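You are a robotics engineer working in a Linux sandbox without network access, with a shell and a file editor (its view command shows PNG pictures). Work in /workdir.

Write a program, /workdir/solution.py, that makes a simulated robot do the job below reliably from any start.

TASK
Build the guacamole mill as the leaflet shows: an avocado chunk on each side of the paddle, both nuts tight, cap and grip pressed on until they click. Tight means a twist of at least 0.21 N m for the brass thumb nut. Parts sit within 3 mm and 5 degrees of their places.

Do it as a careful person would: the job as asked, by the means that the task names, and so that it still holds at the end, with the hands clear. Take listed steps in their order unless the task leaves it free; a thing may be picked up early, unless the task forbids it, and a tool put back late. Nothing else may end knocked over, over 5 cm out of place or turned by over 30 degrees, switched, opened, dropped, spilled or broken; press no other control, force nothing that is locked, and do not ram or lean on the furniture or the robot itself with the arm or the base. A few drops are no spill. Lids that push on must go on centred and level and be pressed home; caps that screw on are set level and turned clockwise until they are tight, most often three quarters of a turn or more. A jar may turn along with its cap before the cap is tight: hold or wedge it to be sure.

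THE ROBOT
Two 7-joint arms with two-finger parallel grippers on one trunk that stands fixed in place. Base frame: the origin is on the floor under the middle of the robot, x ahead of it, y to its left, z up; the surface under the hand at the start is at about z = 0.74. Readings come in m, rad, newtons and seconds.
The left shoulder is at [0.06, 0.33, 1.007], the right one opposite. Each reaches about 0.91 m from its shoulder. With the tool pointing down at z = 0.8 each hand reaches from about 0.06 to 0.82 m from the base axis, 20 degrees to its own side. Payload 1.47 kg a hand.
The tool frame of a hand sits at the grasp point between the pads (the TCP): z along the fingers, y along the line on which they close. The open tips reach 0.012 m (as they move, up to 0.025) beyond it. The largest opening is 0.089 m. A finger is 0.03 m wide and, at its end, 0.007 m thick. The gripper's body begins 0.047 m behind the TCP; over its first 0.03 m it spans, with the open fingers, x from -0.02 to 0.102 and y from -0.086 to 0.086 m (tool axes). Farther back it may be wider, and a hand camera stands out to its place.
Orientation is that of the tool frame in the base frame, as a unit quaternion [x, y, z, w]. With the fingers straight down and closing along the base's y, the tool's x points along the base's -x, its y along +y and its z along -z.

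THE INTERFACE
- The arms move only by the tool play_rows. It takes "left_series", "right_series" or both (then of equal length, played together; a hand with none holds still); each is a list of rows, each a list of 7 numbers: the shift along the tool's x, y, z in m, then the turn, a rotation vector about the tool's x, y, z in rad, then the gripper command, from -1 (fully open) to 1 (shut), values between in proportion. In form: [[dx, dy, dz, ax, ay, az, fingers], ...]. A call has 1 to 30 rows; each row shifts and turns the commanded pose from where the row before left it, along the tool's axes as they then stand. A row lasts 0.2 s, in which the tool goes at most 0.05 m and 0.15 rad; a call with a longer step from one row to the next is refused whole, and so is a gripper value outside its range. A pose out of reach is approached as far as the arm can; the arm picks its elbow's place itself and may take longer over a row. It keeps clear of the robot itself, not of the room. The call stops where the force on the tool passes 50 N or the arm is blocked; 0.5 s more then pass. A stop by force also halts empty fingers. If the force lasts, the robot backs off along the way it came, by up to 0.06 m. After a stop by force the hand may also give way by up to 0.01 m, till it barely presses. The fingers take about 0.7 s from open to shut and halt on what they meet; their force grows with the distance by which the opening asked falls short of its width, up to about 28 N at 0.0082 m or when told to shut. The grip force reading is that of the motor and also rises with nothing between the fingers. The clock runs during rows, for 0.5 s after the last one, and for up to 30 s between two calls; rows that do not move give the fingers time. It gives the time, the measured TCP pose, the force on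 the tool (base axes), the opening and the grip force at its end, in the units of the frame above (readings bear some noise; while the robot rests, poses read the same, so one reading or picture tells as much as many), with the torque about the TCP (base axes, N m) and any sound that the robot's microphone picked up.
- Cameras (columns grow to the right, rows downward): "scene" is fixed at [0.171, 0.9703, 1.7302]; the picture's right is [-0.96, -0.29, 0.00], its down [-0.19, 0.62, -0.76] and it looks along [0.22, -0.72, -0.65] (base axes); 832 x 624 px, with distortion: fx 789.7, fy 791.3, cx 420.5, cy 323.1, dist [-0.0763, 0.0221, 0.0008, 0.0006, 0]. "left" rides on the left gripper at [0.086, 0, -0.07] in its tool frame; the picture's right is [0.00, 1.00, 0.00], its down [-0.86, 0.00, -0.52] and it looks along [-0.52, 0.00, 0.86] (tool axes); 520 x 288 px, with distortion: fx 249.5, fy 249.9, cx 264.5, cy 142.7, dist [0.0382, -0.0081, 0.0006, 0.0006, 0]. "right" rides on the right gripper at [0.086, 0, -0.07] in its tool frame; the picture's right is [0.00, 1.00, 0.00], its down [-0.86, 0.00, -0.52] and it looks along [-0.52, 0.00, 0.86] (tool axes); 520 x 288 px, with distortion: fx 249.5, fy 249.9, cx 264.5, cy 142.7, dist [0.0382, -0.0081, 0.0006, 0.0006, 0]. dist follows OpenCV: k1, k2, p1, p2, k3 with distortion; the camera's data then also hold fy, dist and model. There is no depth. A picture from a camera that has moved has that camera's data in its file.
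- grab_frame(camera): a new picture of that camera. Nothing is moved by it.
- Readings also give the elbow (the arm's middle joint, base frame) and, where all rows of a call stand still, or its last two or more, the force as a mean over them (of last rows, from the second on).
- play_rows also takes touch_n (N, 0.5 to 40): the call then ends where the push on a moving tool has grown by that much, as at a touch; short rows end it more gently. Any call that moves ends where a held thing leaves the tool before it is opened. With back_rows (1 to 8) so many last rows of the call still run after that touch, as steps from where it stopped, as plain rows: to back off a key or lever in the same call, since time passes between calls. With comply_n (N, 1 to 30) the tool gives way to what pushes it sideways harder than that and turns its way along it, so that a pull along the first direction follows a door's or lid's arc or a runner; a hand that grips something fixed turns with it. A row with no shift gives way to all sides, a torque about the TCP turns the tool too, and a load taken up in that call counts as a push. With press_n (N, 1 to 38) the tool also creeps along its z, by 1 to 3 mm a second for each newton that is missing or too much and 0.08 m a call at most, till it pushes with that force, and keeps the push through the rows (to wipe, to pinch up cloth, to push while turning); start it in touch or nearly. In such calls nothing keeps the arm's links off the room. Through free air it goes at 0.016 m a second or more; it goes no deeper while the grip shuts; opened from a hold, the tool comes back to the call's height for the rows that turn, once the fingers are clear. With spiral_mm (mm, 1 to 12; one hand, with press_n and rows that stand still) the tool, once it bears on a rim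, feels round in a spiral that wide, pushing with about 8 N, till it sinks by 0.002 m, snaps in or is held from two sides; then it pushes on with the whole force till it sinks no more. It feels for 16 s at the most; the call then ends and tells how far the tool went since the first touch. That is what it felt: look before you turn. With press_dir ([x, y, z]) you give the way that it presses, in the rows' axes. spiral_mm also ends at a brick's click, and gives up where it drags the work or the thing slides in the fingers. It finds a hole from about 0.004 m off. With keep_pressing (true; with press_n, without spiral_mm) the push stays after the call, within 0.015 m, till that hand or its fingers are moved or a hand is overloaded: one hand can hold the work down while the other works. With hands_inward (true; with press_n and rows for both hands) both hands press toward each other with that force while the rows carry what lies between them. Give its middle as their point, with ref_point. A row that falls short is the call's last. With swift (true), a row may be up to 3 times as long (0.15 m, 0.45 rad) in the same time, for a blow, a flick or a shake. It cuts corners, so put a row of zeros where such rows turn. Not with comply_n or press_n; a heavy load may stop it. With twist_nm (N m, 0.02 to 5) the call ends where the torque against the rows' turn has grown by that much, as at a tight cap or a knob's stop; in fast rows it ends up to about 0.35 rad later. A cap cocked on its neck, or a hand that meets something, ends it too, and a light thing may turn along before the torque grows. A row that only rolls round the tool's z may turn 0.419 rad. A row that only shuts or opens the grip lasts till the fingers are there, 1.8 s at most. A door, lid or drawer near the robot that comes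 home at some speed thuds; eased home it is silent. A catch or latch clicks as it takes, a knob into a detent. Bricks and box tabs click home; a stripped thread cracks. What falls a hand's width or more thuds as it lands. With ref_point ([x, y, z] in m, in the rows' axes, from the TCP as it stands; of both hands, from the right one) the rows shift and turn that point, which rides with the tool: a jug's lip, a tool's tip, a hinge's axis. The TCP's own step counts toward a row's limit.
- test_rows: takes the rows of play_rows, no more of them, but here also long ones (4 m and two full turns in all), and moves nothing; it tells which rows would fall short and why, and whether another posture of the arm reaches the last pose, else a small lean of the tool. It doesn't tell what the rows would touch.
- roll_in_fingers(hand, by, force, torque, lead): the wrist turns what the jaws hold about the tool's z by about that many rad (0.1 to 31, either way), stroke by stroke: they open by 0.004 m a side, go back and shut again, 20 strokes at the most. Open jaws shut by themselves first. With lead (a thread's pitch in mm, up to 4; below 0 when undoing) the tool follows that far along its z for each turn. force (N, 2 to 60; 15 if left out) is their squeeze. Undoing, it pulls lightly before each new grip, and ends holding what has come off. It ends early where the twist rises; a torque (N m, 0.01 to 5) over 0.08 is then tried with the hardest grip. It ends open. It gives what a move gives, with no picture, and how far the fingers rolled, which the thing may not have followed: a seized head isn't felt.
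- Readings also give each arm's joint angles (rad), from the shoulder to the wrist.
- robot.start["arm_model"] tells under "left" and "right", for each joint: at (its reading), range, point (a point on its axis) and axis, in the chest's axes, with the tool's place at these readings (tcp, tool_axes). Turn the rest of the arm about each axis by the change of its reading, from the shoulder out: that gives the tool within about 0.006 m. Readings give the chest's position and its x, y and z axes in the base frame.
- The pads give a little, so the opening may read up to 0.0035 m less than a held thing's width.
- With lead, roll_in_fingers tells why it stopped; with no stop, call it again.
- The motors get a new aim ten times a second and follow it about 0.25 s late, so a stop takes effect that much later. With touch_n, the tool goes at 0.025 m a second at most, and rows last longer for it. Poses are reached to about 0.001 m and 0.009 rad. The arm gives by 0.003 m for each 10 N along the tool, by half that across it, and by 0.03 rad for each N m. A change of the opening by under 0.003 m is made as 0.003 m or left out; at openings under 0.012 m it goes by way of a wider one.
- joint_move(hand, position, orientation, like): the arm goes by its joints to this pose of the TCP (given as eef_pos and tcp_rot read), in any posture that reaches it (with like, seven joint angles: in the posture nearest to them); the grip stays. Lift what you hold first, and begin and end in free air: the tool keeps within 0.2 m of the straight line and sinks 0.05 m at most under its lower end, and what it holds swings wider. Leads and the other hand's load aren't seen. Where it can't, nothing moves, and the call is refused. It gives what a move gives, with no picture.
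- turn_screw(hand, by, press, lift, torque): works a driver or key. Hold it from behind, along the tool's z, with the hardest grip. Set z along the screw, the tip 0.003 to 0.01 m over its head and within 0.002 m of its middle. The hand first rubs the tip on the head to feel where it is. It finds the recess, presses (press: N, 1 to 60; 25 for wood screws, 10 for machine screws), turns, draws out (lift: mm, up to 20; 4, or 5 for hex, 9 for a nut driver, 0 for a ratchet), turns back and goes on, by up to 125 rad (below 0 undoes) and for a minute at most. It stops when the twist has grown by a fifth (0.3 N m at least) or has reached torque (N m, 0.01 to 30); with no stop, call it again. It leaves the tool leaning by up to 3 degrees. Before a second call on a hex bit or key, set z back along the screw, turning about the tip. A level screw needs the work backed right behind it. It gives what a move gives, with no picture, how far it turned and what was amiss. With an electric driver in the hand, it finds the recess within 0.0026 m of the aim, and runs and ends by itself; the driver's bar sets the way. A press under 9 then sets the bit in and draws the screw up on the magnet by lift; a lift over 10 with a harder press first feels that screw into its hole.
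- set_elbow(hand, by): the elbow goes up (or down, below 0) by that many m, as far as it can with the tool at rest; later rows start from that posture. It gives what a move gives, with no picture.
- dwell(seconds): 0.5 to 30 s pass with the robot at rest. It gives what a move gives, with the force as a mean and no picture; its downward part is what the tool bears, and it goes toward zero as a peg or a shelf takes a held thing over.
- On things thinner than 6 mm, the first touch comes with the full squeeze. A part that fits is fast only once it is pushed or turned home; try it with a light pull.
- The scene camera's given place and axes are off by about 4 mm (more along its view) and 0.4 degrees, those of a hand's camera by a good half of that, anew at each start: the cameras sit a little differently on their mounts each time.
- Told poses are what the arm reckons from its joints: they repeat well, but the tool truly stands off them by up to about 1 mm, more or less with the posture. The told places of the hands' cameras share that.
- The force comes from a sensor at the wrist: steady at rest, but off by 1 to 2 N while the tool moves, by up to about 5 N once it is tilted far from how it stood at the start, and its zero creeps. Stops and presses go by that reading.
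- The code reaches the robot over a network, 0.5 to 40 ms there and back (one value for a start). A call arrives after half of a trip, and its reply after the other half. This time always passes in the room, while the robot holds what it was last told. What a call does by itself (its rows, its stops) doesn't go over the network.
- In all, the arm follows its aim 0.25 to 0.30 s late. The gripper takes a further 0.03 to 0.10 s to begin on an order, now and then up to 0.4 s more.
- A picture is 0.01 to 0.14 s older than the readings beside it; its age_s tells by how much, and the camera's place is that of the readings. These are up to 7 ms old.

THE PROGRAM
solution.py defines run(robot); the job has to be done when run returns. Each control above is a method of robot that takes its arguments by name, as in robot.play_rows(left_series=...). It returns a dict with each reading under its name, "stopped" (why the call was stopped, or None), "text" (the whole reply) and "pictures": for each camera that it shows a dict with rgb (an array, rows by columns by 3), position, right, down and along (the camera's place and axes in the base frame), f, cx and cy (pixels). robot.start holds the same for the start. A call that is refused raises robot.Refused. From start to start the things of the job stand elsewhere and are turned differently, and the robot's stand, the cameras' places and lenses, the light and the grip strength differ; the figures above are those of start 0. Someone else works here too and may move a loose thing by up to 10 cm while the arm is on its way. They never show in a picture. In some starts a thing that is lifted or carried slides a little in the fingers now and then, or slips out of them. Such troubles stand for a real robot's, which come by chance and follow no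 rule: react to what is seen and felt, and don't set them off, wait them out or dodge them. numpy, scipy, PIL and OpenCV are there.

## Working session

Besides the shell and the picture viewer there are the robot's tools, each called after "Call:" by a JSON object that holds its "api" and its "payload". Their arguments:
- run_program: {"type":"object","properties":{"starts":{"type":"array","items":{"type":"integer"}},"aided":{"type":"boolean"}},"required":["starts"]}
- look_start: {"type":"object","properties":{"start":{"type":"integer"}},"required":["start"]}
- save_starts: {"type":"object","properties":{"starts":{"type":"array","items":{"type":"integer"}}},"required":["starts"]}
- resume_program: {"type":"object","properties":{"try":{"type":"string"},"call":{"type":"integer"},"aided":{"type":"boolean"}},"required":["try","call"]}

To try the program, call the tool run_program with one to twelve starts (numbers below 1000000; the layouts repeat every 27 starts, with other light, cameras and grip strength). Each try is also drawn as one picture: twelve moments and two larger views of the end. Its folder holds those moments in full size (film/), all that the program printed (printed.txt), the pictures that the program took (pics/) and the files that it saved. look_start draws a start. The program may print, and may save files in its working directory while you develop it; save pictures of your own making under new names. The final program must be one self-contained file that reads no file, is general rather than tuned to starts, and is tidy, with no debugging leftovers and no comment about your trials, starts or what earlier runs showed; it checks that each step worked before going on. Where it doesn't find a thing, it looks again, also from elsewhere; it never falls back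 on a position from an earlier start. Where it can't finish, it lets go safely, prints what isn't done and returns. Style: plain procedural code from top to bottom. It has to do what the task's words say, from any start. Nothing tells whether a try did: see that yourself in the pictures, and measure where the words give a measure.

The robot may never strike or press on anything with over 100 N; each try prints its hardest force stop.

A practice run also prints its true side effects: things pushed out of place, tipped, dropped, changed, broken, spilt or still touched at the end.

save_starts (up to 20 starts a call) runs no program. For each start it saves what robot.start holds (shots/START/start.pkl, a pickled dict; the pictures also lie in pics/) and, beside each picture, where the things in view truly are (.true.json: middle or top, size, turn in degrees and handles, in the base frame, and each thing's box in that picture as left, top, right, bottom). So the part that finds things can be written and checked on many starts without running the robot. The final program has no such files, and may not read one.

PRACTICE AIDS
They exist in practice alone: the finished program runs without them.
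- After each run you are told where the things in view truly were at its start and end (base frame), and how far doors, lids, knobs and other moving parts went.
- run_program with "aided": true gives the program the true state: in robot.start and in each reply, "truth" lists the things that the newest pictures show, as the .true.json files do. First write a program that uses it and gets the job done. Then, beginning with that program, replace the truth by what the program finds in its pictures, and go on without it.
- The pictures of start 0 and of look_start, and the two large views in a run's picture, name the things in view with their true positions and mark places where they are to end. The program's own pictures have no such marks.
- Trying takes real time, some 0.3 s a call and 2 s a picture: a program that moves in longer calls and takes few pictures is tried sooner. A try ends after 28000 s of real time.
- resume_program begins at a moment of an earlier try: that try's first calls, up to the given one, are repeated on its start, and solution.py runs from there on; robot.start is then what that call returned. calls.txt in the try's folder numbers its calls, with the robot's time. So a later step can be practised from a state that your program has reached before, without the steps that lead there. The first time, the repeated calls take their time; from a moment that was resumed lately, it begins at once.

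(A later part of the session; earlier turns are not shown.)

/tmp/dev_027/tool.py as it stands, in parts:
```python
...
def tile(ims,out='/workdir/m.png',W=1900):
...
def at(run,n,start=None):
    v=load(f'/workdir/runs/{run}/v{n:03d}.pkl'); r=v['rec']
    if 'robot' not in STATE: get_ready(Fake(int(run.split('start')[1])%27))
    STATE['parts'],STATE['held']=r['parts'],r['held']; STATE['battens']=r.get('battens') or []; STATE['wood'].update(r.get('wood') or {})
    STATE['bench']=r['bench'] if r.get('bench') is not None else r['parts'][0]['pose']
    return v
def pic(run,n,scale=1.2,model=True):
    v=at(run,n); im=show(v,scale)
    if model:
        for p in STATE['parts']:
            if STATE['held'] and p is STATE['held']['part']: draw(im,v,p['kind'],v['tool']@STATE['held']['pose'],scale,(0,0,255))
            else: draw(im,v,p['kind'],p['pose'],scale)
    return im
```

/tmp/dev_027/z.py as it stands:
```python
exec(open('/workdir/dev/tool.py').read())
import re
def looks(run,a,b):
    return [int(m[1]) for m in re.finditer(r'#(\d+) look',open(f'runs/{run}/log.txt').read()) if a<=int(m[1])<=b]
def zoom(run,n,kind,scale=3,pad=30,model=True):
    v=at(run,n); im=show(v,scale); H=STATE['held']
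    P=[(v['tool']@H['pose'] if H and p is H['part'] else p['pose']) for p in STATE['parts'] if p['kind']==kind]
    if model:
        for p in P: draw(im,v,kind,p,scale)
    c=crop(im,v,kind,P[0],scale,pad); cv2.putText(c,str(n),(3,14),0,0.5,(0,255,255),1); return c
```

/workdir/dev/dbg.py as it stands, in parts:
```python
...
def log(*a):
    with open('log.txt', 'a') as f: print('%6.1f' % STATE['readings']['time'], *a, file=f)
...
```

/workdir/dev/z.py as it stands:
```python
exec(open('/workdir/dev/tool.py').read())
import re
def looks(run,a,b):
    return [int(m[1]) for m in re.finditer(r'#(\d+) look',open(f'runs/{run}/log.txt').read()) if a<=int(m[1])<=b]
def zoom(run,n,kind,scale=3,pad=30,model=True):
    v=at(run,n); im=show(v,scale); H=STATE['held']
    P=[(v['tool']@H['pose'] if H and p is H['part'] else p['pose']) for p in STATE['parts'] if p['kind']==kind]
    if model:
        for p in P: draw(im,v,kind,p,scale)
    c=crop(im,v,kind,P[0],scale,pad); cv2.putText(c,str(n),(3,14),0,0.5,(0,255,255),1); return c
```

```bash
cd /workdir; awk '/===== paddle/{n++} n>=2' runs/027_start134/log.txt | sed 's/array(//g; s/np.float64//g' | head -110 | cut -c1-200
```

```text
 534.9 ===== paddle checkpoint 308 real 78774
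 536.8 #309 join r  [ 0.4933 -0.3956  0.9455] F [0.1, 0.3, 0.0] T [0.0, 0.06, -0.03] w 0.018 0.0  
 536.8 #310 look right
 536.8 close look paddle [(-0.0, [ 0.5306, -0.3954,  0.7658]), 0)]
 539.5 #311 join r  [ 0.4862 -0.1359  1.038 ] F [0.2, 0.3, -0.1] T [-0.03, 0.06, 0.02] w 0.018 0.0  
 540.9 #312 play r  [ 0.4863 -0.137   1.0377] F [-0.1, 0.0, -0.1] T [0.0, 0.01, -0.02] w 0.0887 0.0  
 540.9 #313 look right
 543.2 #314 join r  [ 0.5946 -0.2868  1.0374] F [0.0, -0.1, -0.1] T [0.01, 0.02, -0.01] w 0.0887 0.0  
 543.2 #315 look right
 549.3 #316 join r  [ 0.4846 -0.3127  1.0379] F [0.1, 0.0, 0.3] T [0.01, 0.01, -0.02] w 0.0887 0.1  
 549.3 #317 look right
 551.0 #318 join r  [ 0.6437 -0.3742  1.0379] F [0.0, -0.2, 0.0] T [0.02, -0.02, -0.01] w 0.0887 0.1  
 551.0 #319 look right
 554.1 #320 join r  [ 0.2603 -0.3497  1.1402] F [0.3, 0.1, 0.0] T [0.0, 0.04, -0.01] w 0.0887 0.1  
 557.5 #321 join l  [0.4898 0.2728 1.037 ] F [0.2, -0.3, 0.2] T [0.02, 0.04, 0.01] w 0.0299 0.1  
 558.6 #322 play l  [0.4898 0.2729 1.037 ] F [0.0, -0.4, 0.3] T [0.03, 0.02, 0.0] w 0.0887 0.1  
 558.6 #323 look left
 563.9 #324 join l  [0.549  0.1873 1.0383] F [-0.3, 0.1, 0.7] T [0.04, -0.01, 0.03] w 0.0887 0.0  
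 563.9 #325 look left
 567.9 #326 join l  [0.2593 0.5601 1.14  ] F [0.0, 0.0, 0.3] T [0.0, 0.02, 0.0] w 0.0887 0.0  
 570.5 #327 join r  [ 0.5467 -0.0668  1.037 ] F [0.0, 0.0, -0.2] T [0.01, 0.03, 0.0] w 0.0887 0.0  
 570.5 #328 look right
 572.0 #329 join r  [ 0.6567 -0.2185  1.0382] F [0.3, -0.2, 0.1] T [0.02, 0.04, 0.01] w 0.0887 0.0  
 572.0 #330 look right
 577.2 #331 join r  [ 0.5446 -0.2428  1.0379] F [0.3, 0.2, 0.2] T [0.0, 0.02, -0.03] w 0.0887 0.1  
 577.2 #332 look right
 579.1 #333 join r  [ 0.7049 -0.3041  1.0378] F [0.4, -0.5, 0.5] T [0.08, 0.03, -0.03] w 0.0887 0.0  
 579.1 #334 look right
 582.2 #335 join r  [ 0.2597 -0.3496  1.1396] F [0.0, -0.2, 0.0] T [0.02, 0.01, -0.01] w 0.0887 0.0  
 585.4 #336 join l  [0.5506 0.3422 1.0376] F [0.2, -0.4, 0.2] T [0.03, 0.04, 0.01] w 0.0887 0.1  
 585.4 #337 look left
 590.6 #338 join l  [0.609  0.2568 1.0375] F [0.1, -0.1, 0.5] T [0.06, 0.02, 0.01] w 0.0887 0.1  
 590.6 #339 look left
 594.6 #340 join l  [0.2591 0.5597 1.1394] F [0.0, -0.3, 0.3] T [0.04, 0.02, -0.01] w 0.0887 0.1  
 597.5 #341 join r  [ 0.4457 -0.2162  1.0377] F [0.0, 0.1, 0.3] T [-0.04, 0.03, 0.0] w 0.0887 0.1  
 597.5 #342 look right
 599.9 #343 join r  [ 0.5544 -0.3673  1.0375] F [0.2, 0.0, 0.0] T [0.0, 0.05, 0.01] w 0.0887 0.1  
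 599.9 #344 look right
 606.1 #345 join r  [ 0.4431 -0.3918  1.0377] F [0.4, -0.2, 0.2] T [0.04, 0.05, -0.04] w 0.0887 0.0  
 606.1 #346 look right
 607.9 #347 join r  [ 0.6035 -0.4533  1.0381] F [0.4, 0.3, 0.0] T [-0.05, 0.05, -0.05] w 0.0887 0.2  
 607.9 #348 look right
 610.9 #349 join r  [ 0.2595 -0.3497  1.1402] F [0.3, -0.1, 0.4] T [0.01, 0.07, -0.01] w 0.0887 0.2  
 614.5 #350 join l  [0.4485 0.193  1.0376] F [0.0, 0.0, 0.5] T [0.0, 0.01, 0.01] w 0.0887 0.0  
 614.5 #351 look left
 619.9 #352 join l  [0.5078 0.1077 1.0379] F [-0.1, 0.1, 0.2] T [0.01, -0.01, 0.02] w 0.0887 0.1  
 619.9 #353 look left
 619.9 SETBACK no paddle is to be seen
 619.9 #354 look right
 619.9 #355 look left
 619.9 ===== paddle checkpoint 355 real 78899
 623.6 #356 join l  [0.2594 0.56   1.1398] F [0.0, -0.2, -0.1] T [0.03, 0.01, 0.0] w 0.0887 0.0  
 626.3 #357 join r  [ 0.4856 -0.1369  1.0365] F [-0.9, -0.1, -0.4] T [0.04, -0.06, -0.06] w 0.0887 0.0  
 626.3 #358 look right
 627.8 #359 join r  [ 0.5954 -0.2882  1.0372] F [0.4, 0.0, 0.0] T [0.0, 0.08, 0.02] w 0.0887 0.1  
 627.8 #360 look right
 633.1 #361 join r  [ 0.4845 -0.3119  1.0375] F [0.0, 0.0, 0.0] T [0.01, 0.0, -0.01] w 0.0887 0.0  
 633.1 #362 look right
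 634.8 #363 join r  [ 0.644  -0.3735  1.0374] F [1.1, -0.6, -0.3] T [0.05, 0.12, -0.09] w 0.0887 0.2  
 634.8 #364 look right
 637.8 #365 join r  [ 0.2594 -0.3503  1.1401] F [0.2, -0.3, 0.5] T [0.04, 0.03, 0.0] w 0.0887 0.1  
 641.2 #366 join l  [0.4896 0.2732 1.0375] F [0.3, -0.4, -0.1] T [0.05, 0.04, 0.03] w 0.0887 0.0  
 641.2 #367 look left
 646.5 #368 join l  [0.5486 0.1875 1.0377] F [0.1, 0.1, 0.2] T [0.0, 0.02, 0.0] w 0.0887 0.1  
 646.5 #369 look left
 650.3 #370 join l  [0.2597 0.5598 1.1406] F [-0.1, -0.3, 0.1] T [0.03, -0.01, 0.01] w 0.0887 0.0  
 653.0 #371 join r  [ 0.5469 -0.0669  1.0377] F [0.0, 0.0, 0.1] T [-0.01, 0.03, 0.0] w 0.0887 0.1  
 653.0 #372 look right
 654.5 #373 join r  [ 0.6565 -0.2186  1.0381] F [0.3, 0.1, 0.3] T [-0.05, 0.07, 0.0] w 0.0887 0.1  
 654.5 #374 look right
 659.7 #375 join r  [ 0.5449 -0.2429  1.0372] F [0.6, -0.3, 0.5] T [0.06, 0.08, -0.05] w 0.0887 0.0  
 659.7 #376 look right
 661.8 #377 join r  [ 0.7044 -0.3047  1.0374] F [0.0, 0.0, 0.4] T [0.03, -0.01, -0.01] w 0.0887 0.1  
 661.8 #378 look right
 664.8 #379 join r  [ 0.2597 -0.3501  1.1396] F [-0.3, -0.2, 0.3] T [0.04, -0.02, -0.02] w 0.0887 0.2  
 668.1 #380 join l  [0.5503 0.3423 1.0374] F [0.0, -0.4, 0.2] T [0.04, 0.02, 0.0] w 0.0887 0.1  
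 668.1 #381 look left
 673.3 #382 join l  [0.6088 0.2566 1.0374] F [0.0, 0.1, 0.3] T [0.02, 0.01, 0.02] w 0.0887 0.1  
 673.3 #383 look left
 677.1 #384 join l  [0.2592 0.5596 1.1397] F [-0.1, -0.2, 0.1] T [0.02, 0.01, 0.0] w 0.0887 0.0  
 680.0 #385 join r  [ 0.4459 -0.2164  1.0377] F [0.2, 0.4, 0.0] T [-0.05, 0.06, 0.03] w 0.0887 0.1  
 680.0 #386 look right
 682.3 #387 join r  [ 0.5542 -0.3664  1.0378] F [0.0, 0.2, -0.1] T [0.0, 0.03, -0.01] w 0.0887 0.0  
 682.3 #388 look right
 688.4 #389 join r  [ 0.4437 -0.3913  1.0378] F [0.3, 0.1, 0.0] T [-0.01, 0.05, -0.04] w 0.0887 0.0  
 688.4 #390 look right
 690.0 #391 join r  [ 0.6033 -0.4533  1.0377] F [0.1, 0.4, -0.1] T [-0.06, -0.01, -0.01] w 0.0887 0.1  
 690.0 #392 look right
 693.0 #393 join r  [ 0.2597 -0.3496  1.1398] F [0.1, -0.2, 0.0] T [0.04, 0.03, -0.01] w 0.0887 0.0  
 696.5 #394 join l  [0.449  0.1929 1.0376] F [0.2, -0.4, 0.0] T [0.04, 0.05, 0.03] w 0.0887 0.2  
 696.5 #395 look left
 701.8 #396 join l  [0.5081 0.1078 1.0375] F [-0.1, 0.1, 0.3] T [0.02, -0.02, 0.02] w 0.0887 0.0  
 701.8 #397 look left
 701.8 SETBACK no paddle is to be seen
 701.8 #398 look right
 701.8 #399 look left
 701.8 ===== paddle checkpoint 399 real 78992
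 705.5 #400 join l  [0.2591 0.5596 1.1401] F [0.1, 0.0, 0.2] T [0.01, 0.03, 0.01] w 0.0887 0.0  
 708.2 #401 join r  [ 0.4866 -0.1365  1.0374] F [-0.2, 0.0, 0.2] T [-0.01, 0.01, -0.01] w 0.0887 0.0  
 708.2 #402 look right
 709.7 #403 join r  [ 0.5951 -0.2885  1.0371] F [0.0, -0.3, 0.1] T [0.03, 0.03, -0.01] w 0.0887 0.1  
 709.7 #404 look right
 715.0 #405 join r  [ 0.4843 -0.312   1.0379] F [0.3, 0.1, -0.1] T [-0.01, 0.04, -0.03] w 0.0887 0.0  
 715.0 #406 look right
 716.7 #407 join r  [ 0.644  -0.3738  1.0372] F [0.2, 0.1, -0.3] T [-0.03, 0.03, -0.03] w 0.0887 0.1  
 716.7 #408 look right
 719.8 #409 join r  [ 0.2594 -0.3501  1.1398] F [0.1, 0.3, -0.1] T [-0.04, 0.04, -0.01] w 0.0887 0.1  
 723.3 #410 join l  [0.4899 0.2728 1.0372] F [0.1, -0.3, 0.2] T [0.03, 0.04, 0.02] w 0.0887 0.0  
 723.3 #411 look left
 728.6 #412 join l  [0.5484 0.1881 1.0372] F [-0.2, -0.1, 0.4] T [0.04, -0.01, 0.03] w 0.0887 0.2  
```

```bash
cd /workdir; cat > dev/lg.sh <<'P'
#!/bin/bash
# compact log: lg.sh run from-call to-call   (A=1: all moves too)
awk -v a=${2:-0} -v b=${3:-99999} '{if(match($0,/ #[0-9]+ /)) n=substr($0,RSTART+2,RLENGTH-3)+0} n>=a && n<=b' /workdir/runs/$1/log.txt | if [ -n "$A" ]; then cat; else grep -v '#[0-9]* join.*[0-9]  $' | grep -v '#.* play .  \[.*[0-9]  $' | grep -v '#[0-9]* look'; fi | sed 's/array(//g; s/np.float64//g; s/stopped in row/row/; s/ (right hand)//; s/ (left hand)//; s/{.stopped.*//; s/  */ /g; s/ real [0-9]*//' | cut -c1-${W:-170}
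P
dev/lg.sh 027_start134 225 308; echo; A=1 dev/lg.sh 027_start108 274 281; grep -h SETBACK runs/027_start108/log.txt | head -2
```

```text
 395.8 line [0.0001 0.0003 0.0205] [ 0.0218 -0.1995 0.1975]
 399.5 #226 play l {'touch_n': 4} [ 0.5721 -0.0967 0.9155] F [-0.2, -0.4, 0.1] T [-0.03, 0.0, 0.01] w 0.0043 26.7 row 16: TOUCH 
 399.5 height -0.0006 [0.0001 0. ] True
 403.0 ===== hopper checkpoint 229
 407.8 #232 play l {'touch_n': 8} [ 0.5798 -0.051 0.9842] F [-0.3, -0.3, 0.2] T [0.04, -0.02, 0.03] w 0.0128 0.0 
 407.8 measure deck 0.88 [ 0.6167 -0.051 0.8492] [-0.0003 0. 0.0001] -179.9
 407.8 measure hopper 0.78 [ 0.6167 -0.0515 0.8429] [-0.0001 -0.0005 -0.0003] -44.9
 407.8 off hopper 0.0005 0.0
 407.8 ===== sieve checkpoint 233
 410.7 close look sieve [(0.73, [0.4285, 0.1732, 0.7535]), 0)]
 410.7 way round sieve [0.4285 0.1732 0.7535] 0 [0.0002 0.0002 1. ] 0
 410.7 plan left 2.65 0.044 tool lean 0
 422.4 #237 play l {'touch_n': 8} [0.4279 0.1732 0.842 ] F [-0.2, -0.3, 0.0] T [0.05, -0.02, 0.01] w 0.0128 0.0 
 423.6 hover sieve 0.8 [-0. -0.0003 0. ] 0
 426.5 #241 play l {'touch_n': 4} [0.4284 0.173 0.802 ] F [-0.1, -0.2, 0.2] T [0.04, -0.01, 0.0] w 0.0441 0.1 
 428.5 #242 play l {'touch_n': 4} [0.4283 0.1733 0.7823] F [0.0, -0.2, 0.3] T [0.04, 0.0, 0.01] w 0.0441 0.1 
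 429.6 in hand 0.73 [ 0.0002 -0. -0.0003] [ 0.0716 -0.4118 -0.0022]
 440.4 #249 play l {'touch_n': 8} [ 0.6168 -0.0517 0.9355] F [0.0, -0.1, -0.8] T [0.02, 0.0, 0.01] w 0.022 27.9 
 440.4 in hand 0.69 [ 0.0002 -0. 0.0008] [-0.0293 0.9295 -0.0071]
 440.4 in hand 0.7 [ 0.0004 -0. 0.0009] [-0.0279 1.2674 -0.0436]
 443.0 #251 play l {'touch_n': 8} [ 0.6177 -0.0522 0.9015] F [0.0, -0.2, -1.0] T [0.03, 0.0, 0.01] w 0.022 27.5 
 444.0 line [-0.0007 0.0005 0.0217] [ 0.391 0.2344 -0.2786]
 444.7 line [0.0005 0.0002 0.0204] [-0.3084 -0.1726 0.3055]
 445.7 line [0.0008 0.0003 0.0178] [ 0.273 -0.2083 -0.2792]
 448.8 #255 play l {'touch_n': 4} [ 0.6172 -0.0522 0.8772] F [0.0, 0.0, 0.5] T [-0.07, 0.01, 0.01] w 0.022 27.8 row 13: TOUCH 
 448.8 height 0.0013 [ 0.0002 -0.0004] True
 452.2 ===== sieve checkpoint 258
 454.6 measure deck 0.89 [ 0.6172 -0.0513 0.8492] [ 0.0005 -0.0003 0. ] -179.9
 454.6 measure sieve 0.39 [ 0.6182 -0.052 0.8464] [ 0.0007 0.0001 -0. ] -29.9
 454.6 off sieve 0.001 0.0
 454.6 ===== paddle checkpoint 260
 460.3 close look paddle [(0.76, [ 0.5309, -0.3948, 0.7657]), 0)]
 460.3 way round paddle [ 0.5309 -0.3948 0.7657] 0 [-0. -0. 1.] 0
 460.3 plan right 0.44 0.032 tool lean 0
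 467.2 #266 play r {'touch_n': 8} [ 0.5798 -0.0514 0.985 ] F [0.0, 0.0, 0.0] T [0.03, 0.03, -0.01] w 0.038 0.1 
 467.2 measure deck 0.88 [ 0.6174 -0.0512 0.8493] [0.0002 0. 0.0001] -180.0
 467.2 measure sieve 0.41 [ 0.6182 -0.0519 0.8465] [-0.0002 0.0001 -0. ] -30.0
 472.9 hover paddle 0.93 [-0.0004 -0.0002 0. ] 0
 475.8 #274 play r {'touch_n': 4} [ 0.5309 -0.3949 0.8719] F [0.4, -0.2, -0.2] T [0.02, 0.07, -0.01] w 0.0319 0.1 
 477.8 #275 play r {'touch_n': 4} [ 0.5307 -0.3951 0.8514] F [0.4, 0.2, 0.0] T [-0.03, 0.06, -0.01] w 0.0319 0.0 
 478.9 in hand 0.88 [ 0.0007 -0.0005 -0.0006] [-0.2654 -0.3802 -0.0168]
 490.7 #282 play r {'touch_n': 8} [ 0.619 -0.0519 1.0094] F [0.5, 0.2, -0.6] T [-0.02, 0.08, -0.02] w 0.0096 27.2 
 490.7 in hand 0.75 [-0.0037 0.0004 -0.0009] [ 0.2059 2.328 -0.1012]
 490.7 in hand 0.8 [ 0.0003 0.0002 -0.0075] [ 0.0679 -0.307 0.1204]
 493.1 #284 play r {'touch_n': 8} [ 0.6189 -0.052 0.977 ] F [0.4, 0.1, -0.8] T [-0.02, 0.06, -0.01] w 0.0096 27.9 
 494.1 line [0.0005 0. 0.0226] [ 0.3406 -0.0626 -0.083 ]
 494.8 line [-0.0004 0.0003 0.0212] [-0.144 0.1042 -0.0755]
 495.8 line [ 0.0002 -0.0002 0.0196] [ 0.0019 -0.1075 0.0367]
 498.4 #288 play r {'touch_n': 4} [ 0.6188 -0.0514 0.9558] F [0.4, 0.2, 0.9] T [0.01, 0.0, -0.01] w 0.0096 28.0 row 10: TOUCH 
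 498.4 height 0.0051 [0.0001 0.0001] True
 499.8 #289 play r {'touch_n': 4} [ 0.6189 -0.0517 0.9558] F [0.4, 0.3, 0.8] T [0.03, 0.02, -0.01] w 0.0096 28.4 row 5: TOUCH 
 499.8 height 0.0051 [ 0.0002 -0.0002] True
 503.8 #290 play r {'touch_n': 12} [ 0.6189 -0.0519 0.9557] F [-1.0, -0.5, 8.2] T [-0.05, 0.18, -0.02] w 0.0096 27.8 
 505.3 #291 play r {'touch_n': 4} [ 0.6193 -0.0519 0.9558] F [-0.4, 0.2, 1.2] T [-0.02, 0.03, -0.01] w 0.0096 28.2 row 5: TOUCH 
 505.3 height 0.0051 [0.0017 0.0004] True
 509.2 #292 play r {'touch_n': 12} [ 0.6192 -0.0518 0.9557] F [-0.2, -0.4, 8.8] T [0.0, 0.09, -0.01] w 0.0096 27.9 
 510.6 #293 play r {'touch_n': 4} [ 0.619 -0.0517 0.9558] F [0.2, -0.3, 1.1] T [0.04, 0.0, -0.01] w 0.0096 28.0 row 4: TOUCH 
 510.6 height 0.005 [0.001 0.0003] True
 514.5 #294 play r {'touch_n': 12} [ 0.6194 -0.0511 0.9558] F [-0.6, -0.2, 8.8] T [-0.05, 0.1, -0.01] w 0.0096 28.3 
 516.0 #295 play r {'touch_n': 4} [ 0.6192 -0.0513 0.9559] F [-0.1, -0.1, 1.2] T [0.0, -0.01, -0.01] w 0.0096 27.8 row 5: TOUCH 
 516.0 height 0.0051 [0.0013 0.0005] True
 520.0 #296 play r {'touch_n': 12} [ 0.619 -0.0514 0.9558] F [-0.2, -0.6, 8.0] T [-0.07, 0.15, -0.01] w 0.0096 27.6 
 520.0 SETBACK the paddle does not go into its place
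 523.4 #299 play r {'touch_n': 6} [ 0.6193 -0.0519 1.0025] F [0.3, 0.0, -0.8] T [-0.02, 0.05, -0.02] w 0.0096 28.2 
 523.4 in hand 0.72 [ 0.0013 -0.0001 -0.0005] [-0.0987 -0.9058 -0.0648]
 523.4 in hand 0.77 [ 0.0051 0. -0.0059] [-0.023 -3.392 0.2537]
 531.2 #305 play r {'touch_n': 4} [ 0.5308 -0.3948 0.8737] F [0.5, -0.1, 0.1] T [0.02, 0.02, -0.02] w 0.0096 28.4 row 3: TOUCH 
 534.9 ===== paddle checkpoint 308

 478.2 #274 play r {'touch_n': 4} [ 0.5292 -0.4973 0.8512] F [0.5, 0.2, 0.4] T [-0.01, 0.07, 0.01] w 0.0328 0.1 
 479.4 #275 play r [ 0.5291 -0.4973 0.8512] F [0.3, 0.2, 0.5] T [0.02, 0.06, 0.02] w 0.0101 27.7 
 479.4 #276 look right
 479.4 in hand 0.82 [ 0.0001 -0.0001 -0. ] [-0.0323 -0.0683 -0.1295]
 480.9 #277 play r [ 0.5289 -0.4977 0.8637] F [0.4, -0.3, -0.7] T [0.07, 0.07, 0.0] w 0.0101 27.7 
 482.3 #278 play r [ 0.5293 -0.4976 0.9112] F [0.4, -0.6, -0.6] T [0.09, 0.05, 0.0] w 0.0101 27.8 
 484.4 #279 play r [ 0.5286 -0.4979 1.0609] F [0.5, -0.2, -0.8] T [0.04, 0.07, 0.0] w 0.0101 27.8 
 485.8 #280 join r [ 0.6154 -0.2566 1.0797] F [-0.4, 8.1, 0.1] T [-0.69, -0.04, 0.03] w 0.0 22.8 stopped: the held thing left the tool {'heard': 'thud', 'stopped (right h
 485.8 SETBACK the right hand was stopped: the held thing left the tool; the commanded pose is now the measured one
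 485.8 #281 look right
 253.2 SETBACK the right hand was stopped in row 4 (right hand): the held thing left the tool; the commanded pose is now the measured one
 341.9 SETBACK no clear route for the left hand
```

```bash
cd /workdir; for r in runs/0[12]*; do [ -f $r/log.txt ] || continue; awk -v r=$r '/===== /{tag=$3" "$4} /#.*left the tool/ || /thud/{print r, tag, $0}' $r/log.txt | sed 's/stopped in row/row/; s/{.stopped.*//; s/T \[[^]]*\]//; s/  */ /g' | cut -c6-200; done; echo; for r in runs/0[12]*; do [ -f $r/log.txt ] && echo -n "$(basename $r):$(grep -c 'in hand' $r/log.txt) "; done
```

```text
023_start68 bridge checkpoint 685.1 #419 join r [ 0.416 -0.2945 1.1359] F [-0.4, -0.1, 0.1] w 0.0 21.1 stopped (right hand): the held thing left the tool {'heard': 'thud', 'stopped (right hand)':
025_start84 long spacer 496.9 #279 play r [ 0.6651 -0.1811 1.0056] F [-0.6, 0.3, -0.3] w 0.0 20.7 row 16 (right hand): the held thing left the tool {'heard': 'thud', 'stopped in row 16 (right han
026_start99 chunk checkpoint 1323.2 #711 play l [0.5453 0.0784 0.7889] F [-0.1, -0.1, -0.4] w 0.0403 0.4 row 1 (left hand): the held thing left the tool 
026_start99 chunk checkpoint 2035.2 #1082 play l [0.5233 0.22 1.038 ] F [-0.2, 0.0, -0.3] w 0.0889 0.0 {'heard': 'thud'}
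027_start108 deck checkpoint 253.2 #134 play r [ 0.4929 -0.0978 0.8484] F [0.3, 0.3, 0.1] w 0.0 22.7 row 4 (right hand): the held thing left the tool 
027_start108 paddle checkpoint 485.8 #280 join r [ 0.6154 -0.2566 1.0797] F [-0.4, 8.1, 0.1] w 0.0 22.8 stopped (right hand): the held thing left the tool {'heard': 'thud', 'stopped (right hand)'

010_start1:0 010_start12:0 011_start27:0 011_start28:0 011_start30:0 011_start31:0 011_start32:0 011_start38:0 011_start41:0 011_start45:0 012_start1:2 012_start10:1 012_start21:2 012_start6:0 013_start1:6 013_start10:6 013_start19:6 013_start6:6 014_start6:32 015_start6:1 016_start6:1 017_start6:6 018_start6:3 019_start6:6 020_start6:8 021_start6:11 022_start6:3 023_start57:56 023_start65:69 023_start68:61 023_start72:0 024_start107:6 024_start81:3 024_start82:3 024_start86:3 024_start88:3 024_start92:3 024_start95:6 024_start97:3 025_start113:78 025_start84:33 025_start93:72 025_start99:0 026_start113:67 026_start140:98 026_start84:53 026_start99:112 027_start108:23 027_start126:48 027_start134:26 027_start167:63 
```

View /workdir/runs/027_start108/film.png

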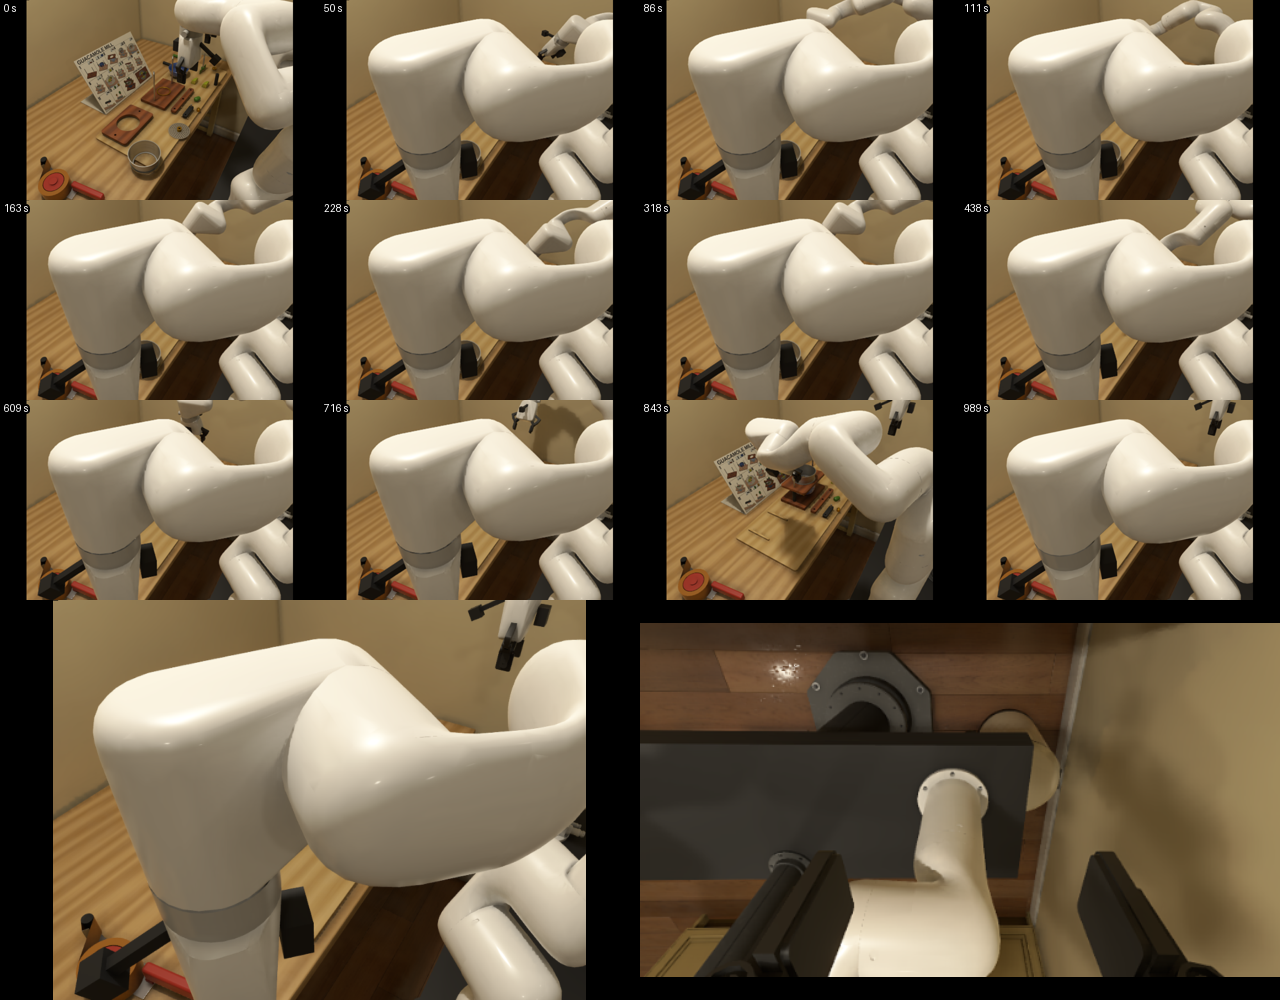

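```bash
cd /workdir; cat > /tmp/n5.py <<'P'
exec(open('/workdir/dev/z.py').read())
run='027_start108'
tile([pic(run,n,1.2,False) for n in (276,281,285,287,289,291)]+[pic('027_start134',n,1.2,False) for n in (283,300,315)])
for r,ns in ((run,(281,285,287,289,291,297)),('027_start134',(283,300,310,315))):
  for n in ns:
    v=at(r,n); print(r,n,v['tool'][:3,3],[(t['centre'],t['tilt'],t['yaw']) for t in v['rec']['truth'] if 'paddle' in t['name']])
P
python3 /tmp/n5.py; A=1 dev/lg.sh 027_start134 276 284 | head -20
```

```text
027_start108 281 [ 0.6155 -0.2561  1.0794] [([0.697, -0.323, 0.759], 96, -96.0)]
027_start108 285 [ 0.4823 -0.2381  1.0374] [([0.697, -0.322, 0.759], 96, -96.0)]
027_start108 287 [ 0.593  -0.389   1.0365] [([0.697, -0.322, 0.759], 96, -96.0)]
027_start108 289 [ 0.4831 -0.4124  1.0364] [([0.697, -0.322, 0.759], 96, -96.0)]
027_start108 291 [ 0.6425 -0.4732  1.0366] [([0.697, -0.322, 0.759], 96, -96.0)]
027_start108 297 [0.5418 0.0882 1.0379] [([0.697, -0.322, 0.759], 96, -96.0)]
027_start134 283 [ 0.619  -0.0523  1.0094] [([0.619, -0.052, 0.968], 1, -90.0)]
027_start134 300 [ 0.6193 -0.0521  1.0027] [([0.618, -0.052, 0.961], 2, -90.0)]
027_start134 310 [ 0.4931 -0.3956  0.9454] [([0.591, -0.385, 0.771], 91, -80.0)]
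027_start134 315 [ 0.5952 -0.2874  1.037 ] [([0.591, -0.385, 0.771], 91, -80.0)]
 478.9 #276 play r [ 0.5307 -0.3951 0.8513] F [0.3, 0.4, -0.1] T [-0.02, 0.07, -0.01] w 0.0096 28.1 
 478.9 #277 look right
 478.9 in hand 0.88 [ 0.0007 -0.0005 -0.0006] [-0.2654 -0.3802 -0.0168]
 480.3 #278 play r [ 0.5304 -0.3952 0.8639] F [0.6, 0.2, -0.8] T [0.01, 0.11, -0.01] w 0.0096 28.1 
 481.7 #279 play r [ 0.5306 -0.3952 0.9118] F [0.3, 0.1, -0.8] T [-0.02, 0.06, -0.01] w 0.0096 28.5 
 483.7 #280 play r [ 0.5303 -0.3949 1.037 ] F [0.4, 0.3, -1.0] T [-0.07, 0.06, 0.0] w 0.0096 27.7 
 486.4 #281 join r [ 0.6185 -0.0528 1.0833] F [0.3, 0.0, -1.3] T [-0.01, 0.05, -0.01] w 0.0096 27.8 
 490.7 #282 play r {'touch_n': 8} [ 0.619 -0.0519 1.0094] F [0.5, 0.2, -0.6] T [-0.02, 0.08, -0.02] w 0.0096 27.2 
 490.7 #283 look right
 490.7 in hand 0.75 [-0.0037 0.0004 -0.0009] [ 0.2059 2.328 -0.1012]
 490.7 in hand 0.8 [ 0.0003 0.0002 -0.0075] [ 0.0679 -0.307 0.1204]
 493.1 #284 play r {'touch_n': 8} [ 0.6189 -0.052 0.977 ] F [0.4, 0.1, -0.8] T [-0.02, 0.06, -0.01] w 0.0096 27.9 
```

View /workdir/m.png

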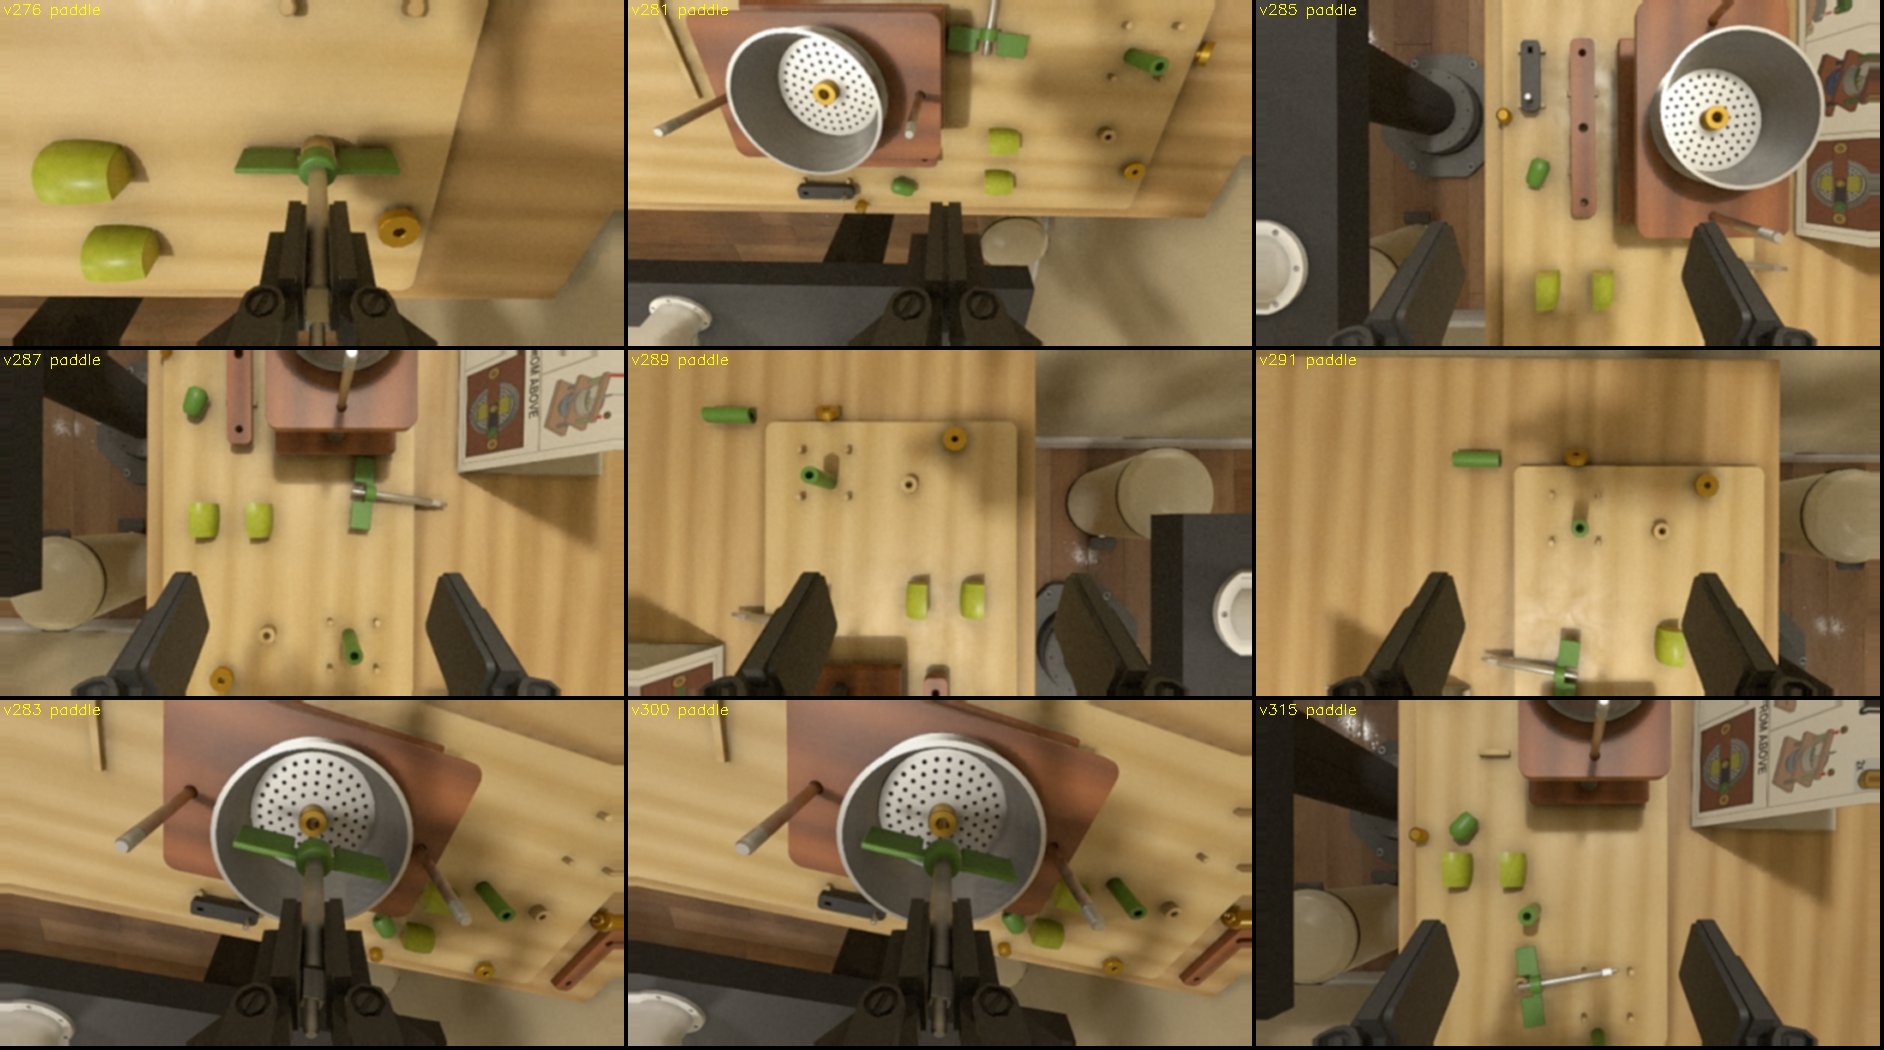

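```bash
cd /workdir; grep -n "SETBACK" runs/027_start167/log.txt runs/027_start126/log.txt runs/027_start108/log.txt runs/027_start134/log.txt | cut -c1-130 | grep -v "no paddle"; grep "=====" runs/027_start167/log.txt | awk '{printf "%s:%s@%s ", $3, $(NF-2), $1}'; echo;  grep "=====" runs/027_start126/log.txt | awk '{printf "%s:%s@%s ", $3, $(NF-2), $1}'; echo; grep -B8 -m1 "SETBACK" runs/027_start167/log.txt | cut -c1-330
```

```text
runs/027_start167/log.txt:997:1385.4 SETBACK the left hand was short of its goal
runs/027_start167/log.txt:1024:1421.0 SETBACK the left hand was short of its goal
runs/027_start167/log.txt:1051:1457.5 SETBACK the left hand was short of its goal
runs/027_start167/log.txt:1078:1494.8 SETBACK the left hand was short of its goal
runs/027_start167/log.txt:1105:1530.6 SETBACK the left hand was short of its goal
runs/027_start126/log.txt:513: 621.5 SETBACK no clear route for the right hand
runs/027_start126/log.txt:554: 673.1 SETBACK no clear route for the right hand
runs/027_start126/log.txt:597: 730.5 SETBACK no clear route for the right hand
runs/027_start126/log.txt:640: 785.5 SETBACK no clear route for the right hand
runs/027_start126/log.txt:683: 841.6 SETBACK no clear route for the right hand
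runs/027_start126/log.txt:726: 897.3 SETBACK no clear route for the right hand
runs/027_start126/log.txt:769: 954.4 SETBACK no clear route for the right hand
runs/027_start108/log.txt:214: 253.2 SETBACK the right hand was stopped in row 4 (right hand): the held thing left the tool; the c
runs/027_start108/log.txt:294: 341.9 SETBACK no clear route for the left hand
runs/027_start108/log.txt:430: 485.8 SETBACK the right hand was stopped (right hand): the held thing left the tool; the commanded 
runs/027_start134/log.txt:159: 179.2 SETBACK the fingers did not close on the bowl as they should
runs/027_start134/log.txt:458: 520.0 SETBACK the paddle does not go into its place
long:18@33.6 long:51@98.3 long:54@106.2 long:82@152.3 bowl:85@160.0 bowl:112@203.0 deck:116@213.1 deck:142@260.0 deck:175@320.3 hopper:179@325.9 hopper:203@364.0 sieve:207@368.7 sieve:234@419.4 paddle:238@424.8 paddle:269@474.4 chunk:272@477.4 chunk:301@530.5 chunk:305@536.5 chunk:333@584.1 short:337@591.9 short:362@628.7 short:364@631.3 short:388@675.1 bridge:390@677.5 bridge:423@722.5 nut:425@725.8 nut:459@916.9 nut:461@919.3 nut:488@970.8 nut:519@1170.5 crank:521@1173.6 crank:552@1224.1 cap:554@1227.6 cap:586@1294.2 cap:617@1343.0 grip:619@1346.3 grip:634@1385.4 grip:651@1421.0 grip:668@1457.5 grip:685@1494.8 grip:702@1530.6 grip:744@1625.3 grip:772@1663.4 crank:788@1691.2 grip:791@1695.1 
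long:18@31.0 long:53@99.9 long:57@110.0 long:87@163.7 bowl:92@176.6 bowl:119@224.6 deck:123@234.1 deck:150@287.0 deck:183@347.2 hopper:187@353.9 hopper:227@425.7 sieve:231@430.7 sieve:260@484.0 paddle:264@489.6 paddle:290@527.6 chunk:293@531.3 chunk:322@588.2 chunk:326@596.5 chunk:352@640.2 chunk:382@692.2 chunk:414@748.7 chunk:446@804.2 chunk:478@860.6 chunk:510@917.4 
1370.5 close look grip [(0.95, array([ 0.2985, -0.1906,  0.7646]), 90)]
1370.5 hole grip facing -0.54 0.56 40
1370.5 way round grip [ 0.2985 -0.1906  0.7646] 90 [-0.645  -0.7642  0.002 ] -130
1370.5 plan left 6.04 0.048 tool lean 30
1374.2 #629 join r  [ 0.2602 -0.3497  1.1402] F [0.6, 0.6, -0.8] T [-0.11, 0.08, -0.02] w 0.0319 0.1  
1374.2 #630 joint_move REFUSED the robot refused a call: it found no way there; nothing moved
1381.1 #631 play l  [0.5141 0.1816 1.0912] F [0.7, -3.0, 1.4] T [0.38, 0.12, 0.0] w 0.0257 0.1  
1385.4 #632 play l  [ 0.3449 -0.157   1.0083] F [-0.6, -2.5, 0.5] T [0.32, -0.05, 0.05] w 0.0257 0.1  {'left hand out of reach, approached as far as the arm can': 'row 19 (row 19: the arm would meet the other arm; short by 0.015 m and 0.017 rad)'}
1385.4 SETBACK the left hand was short of its goal
```

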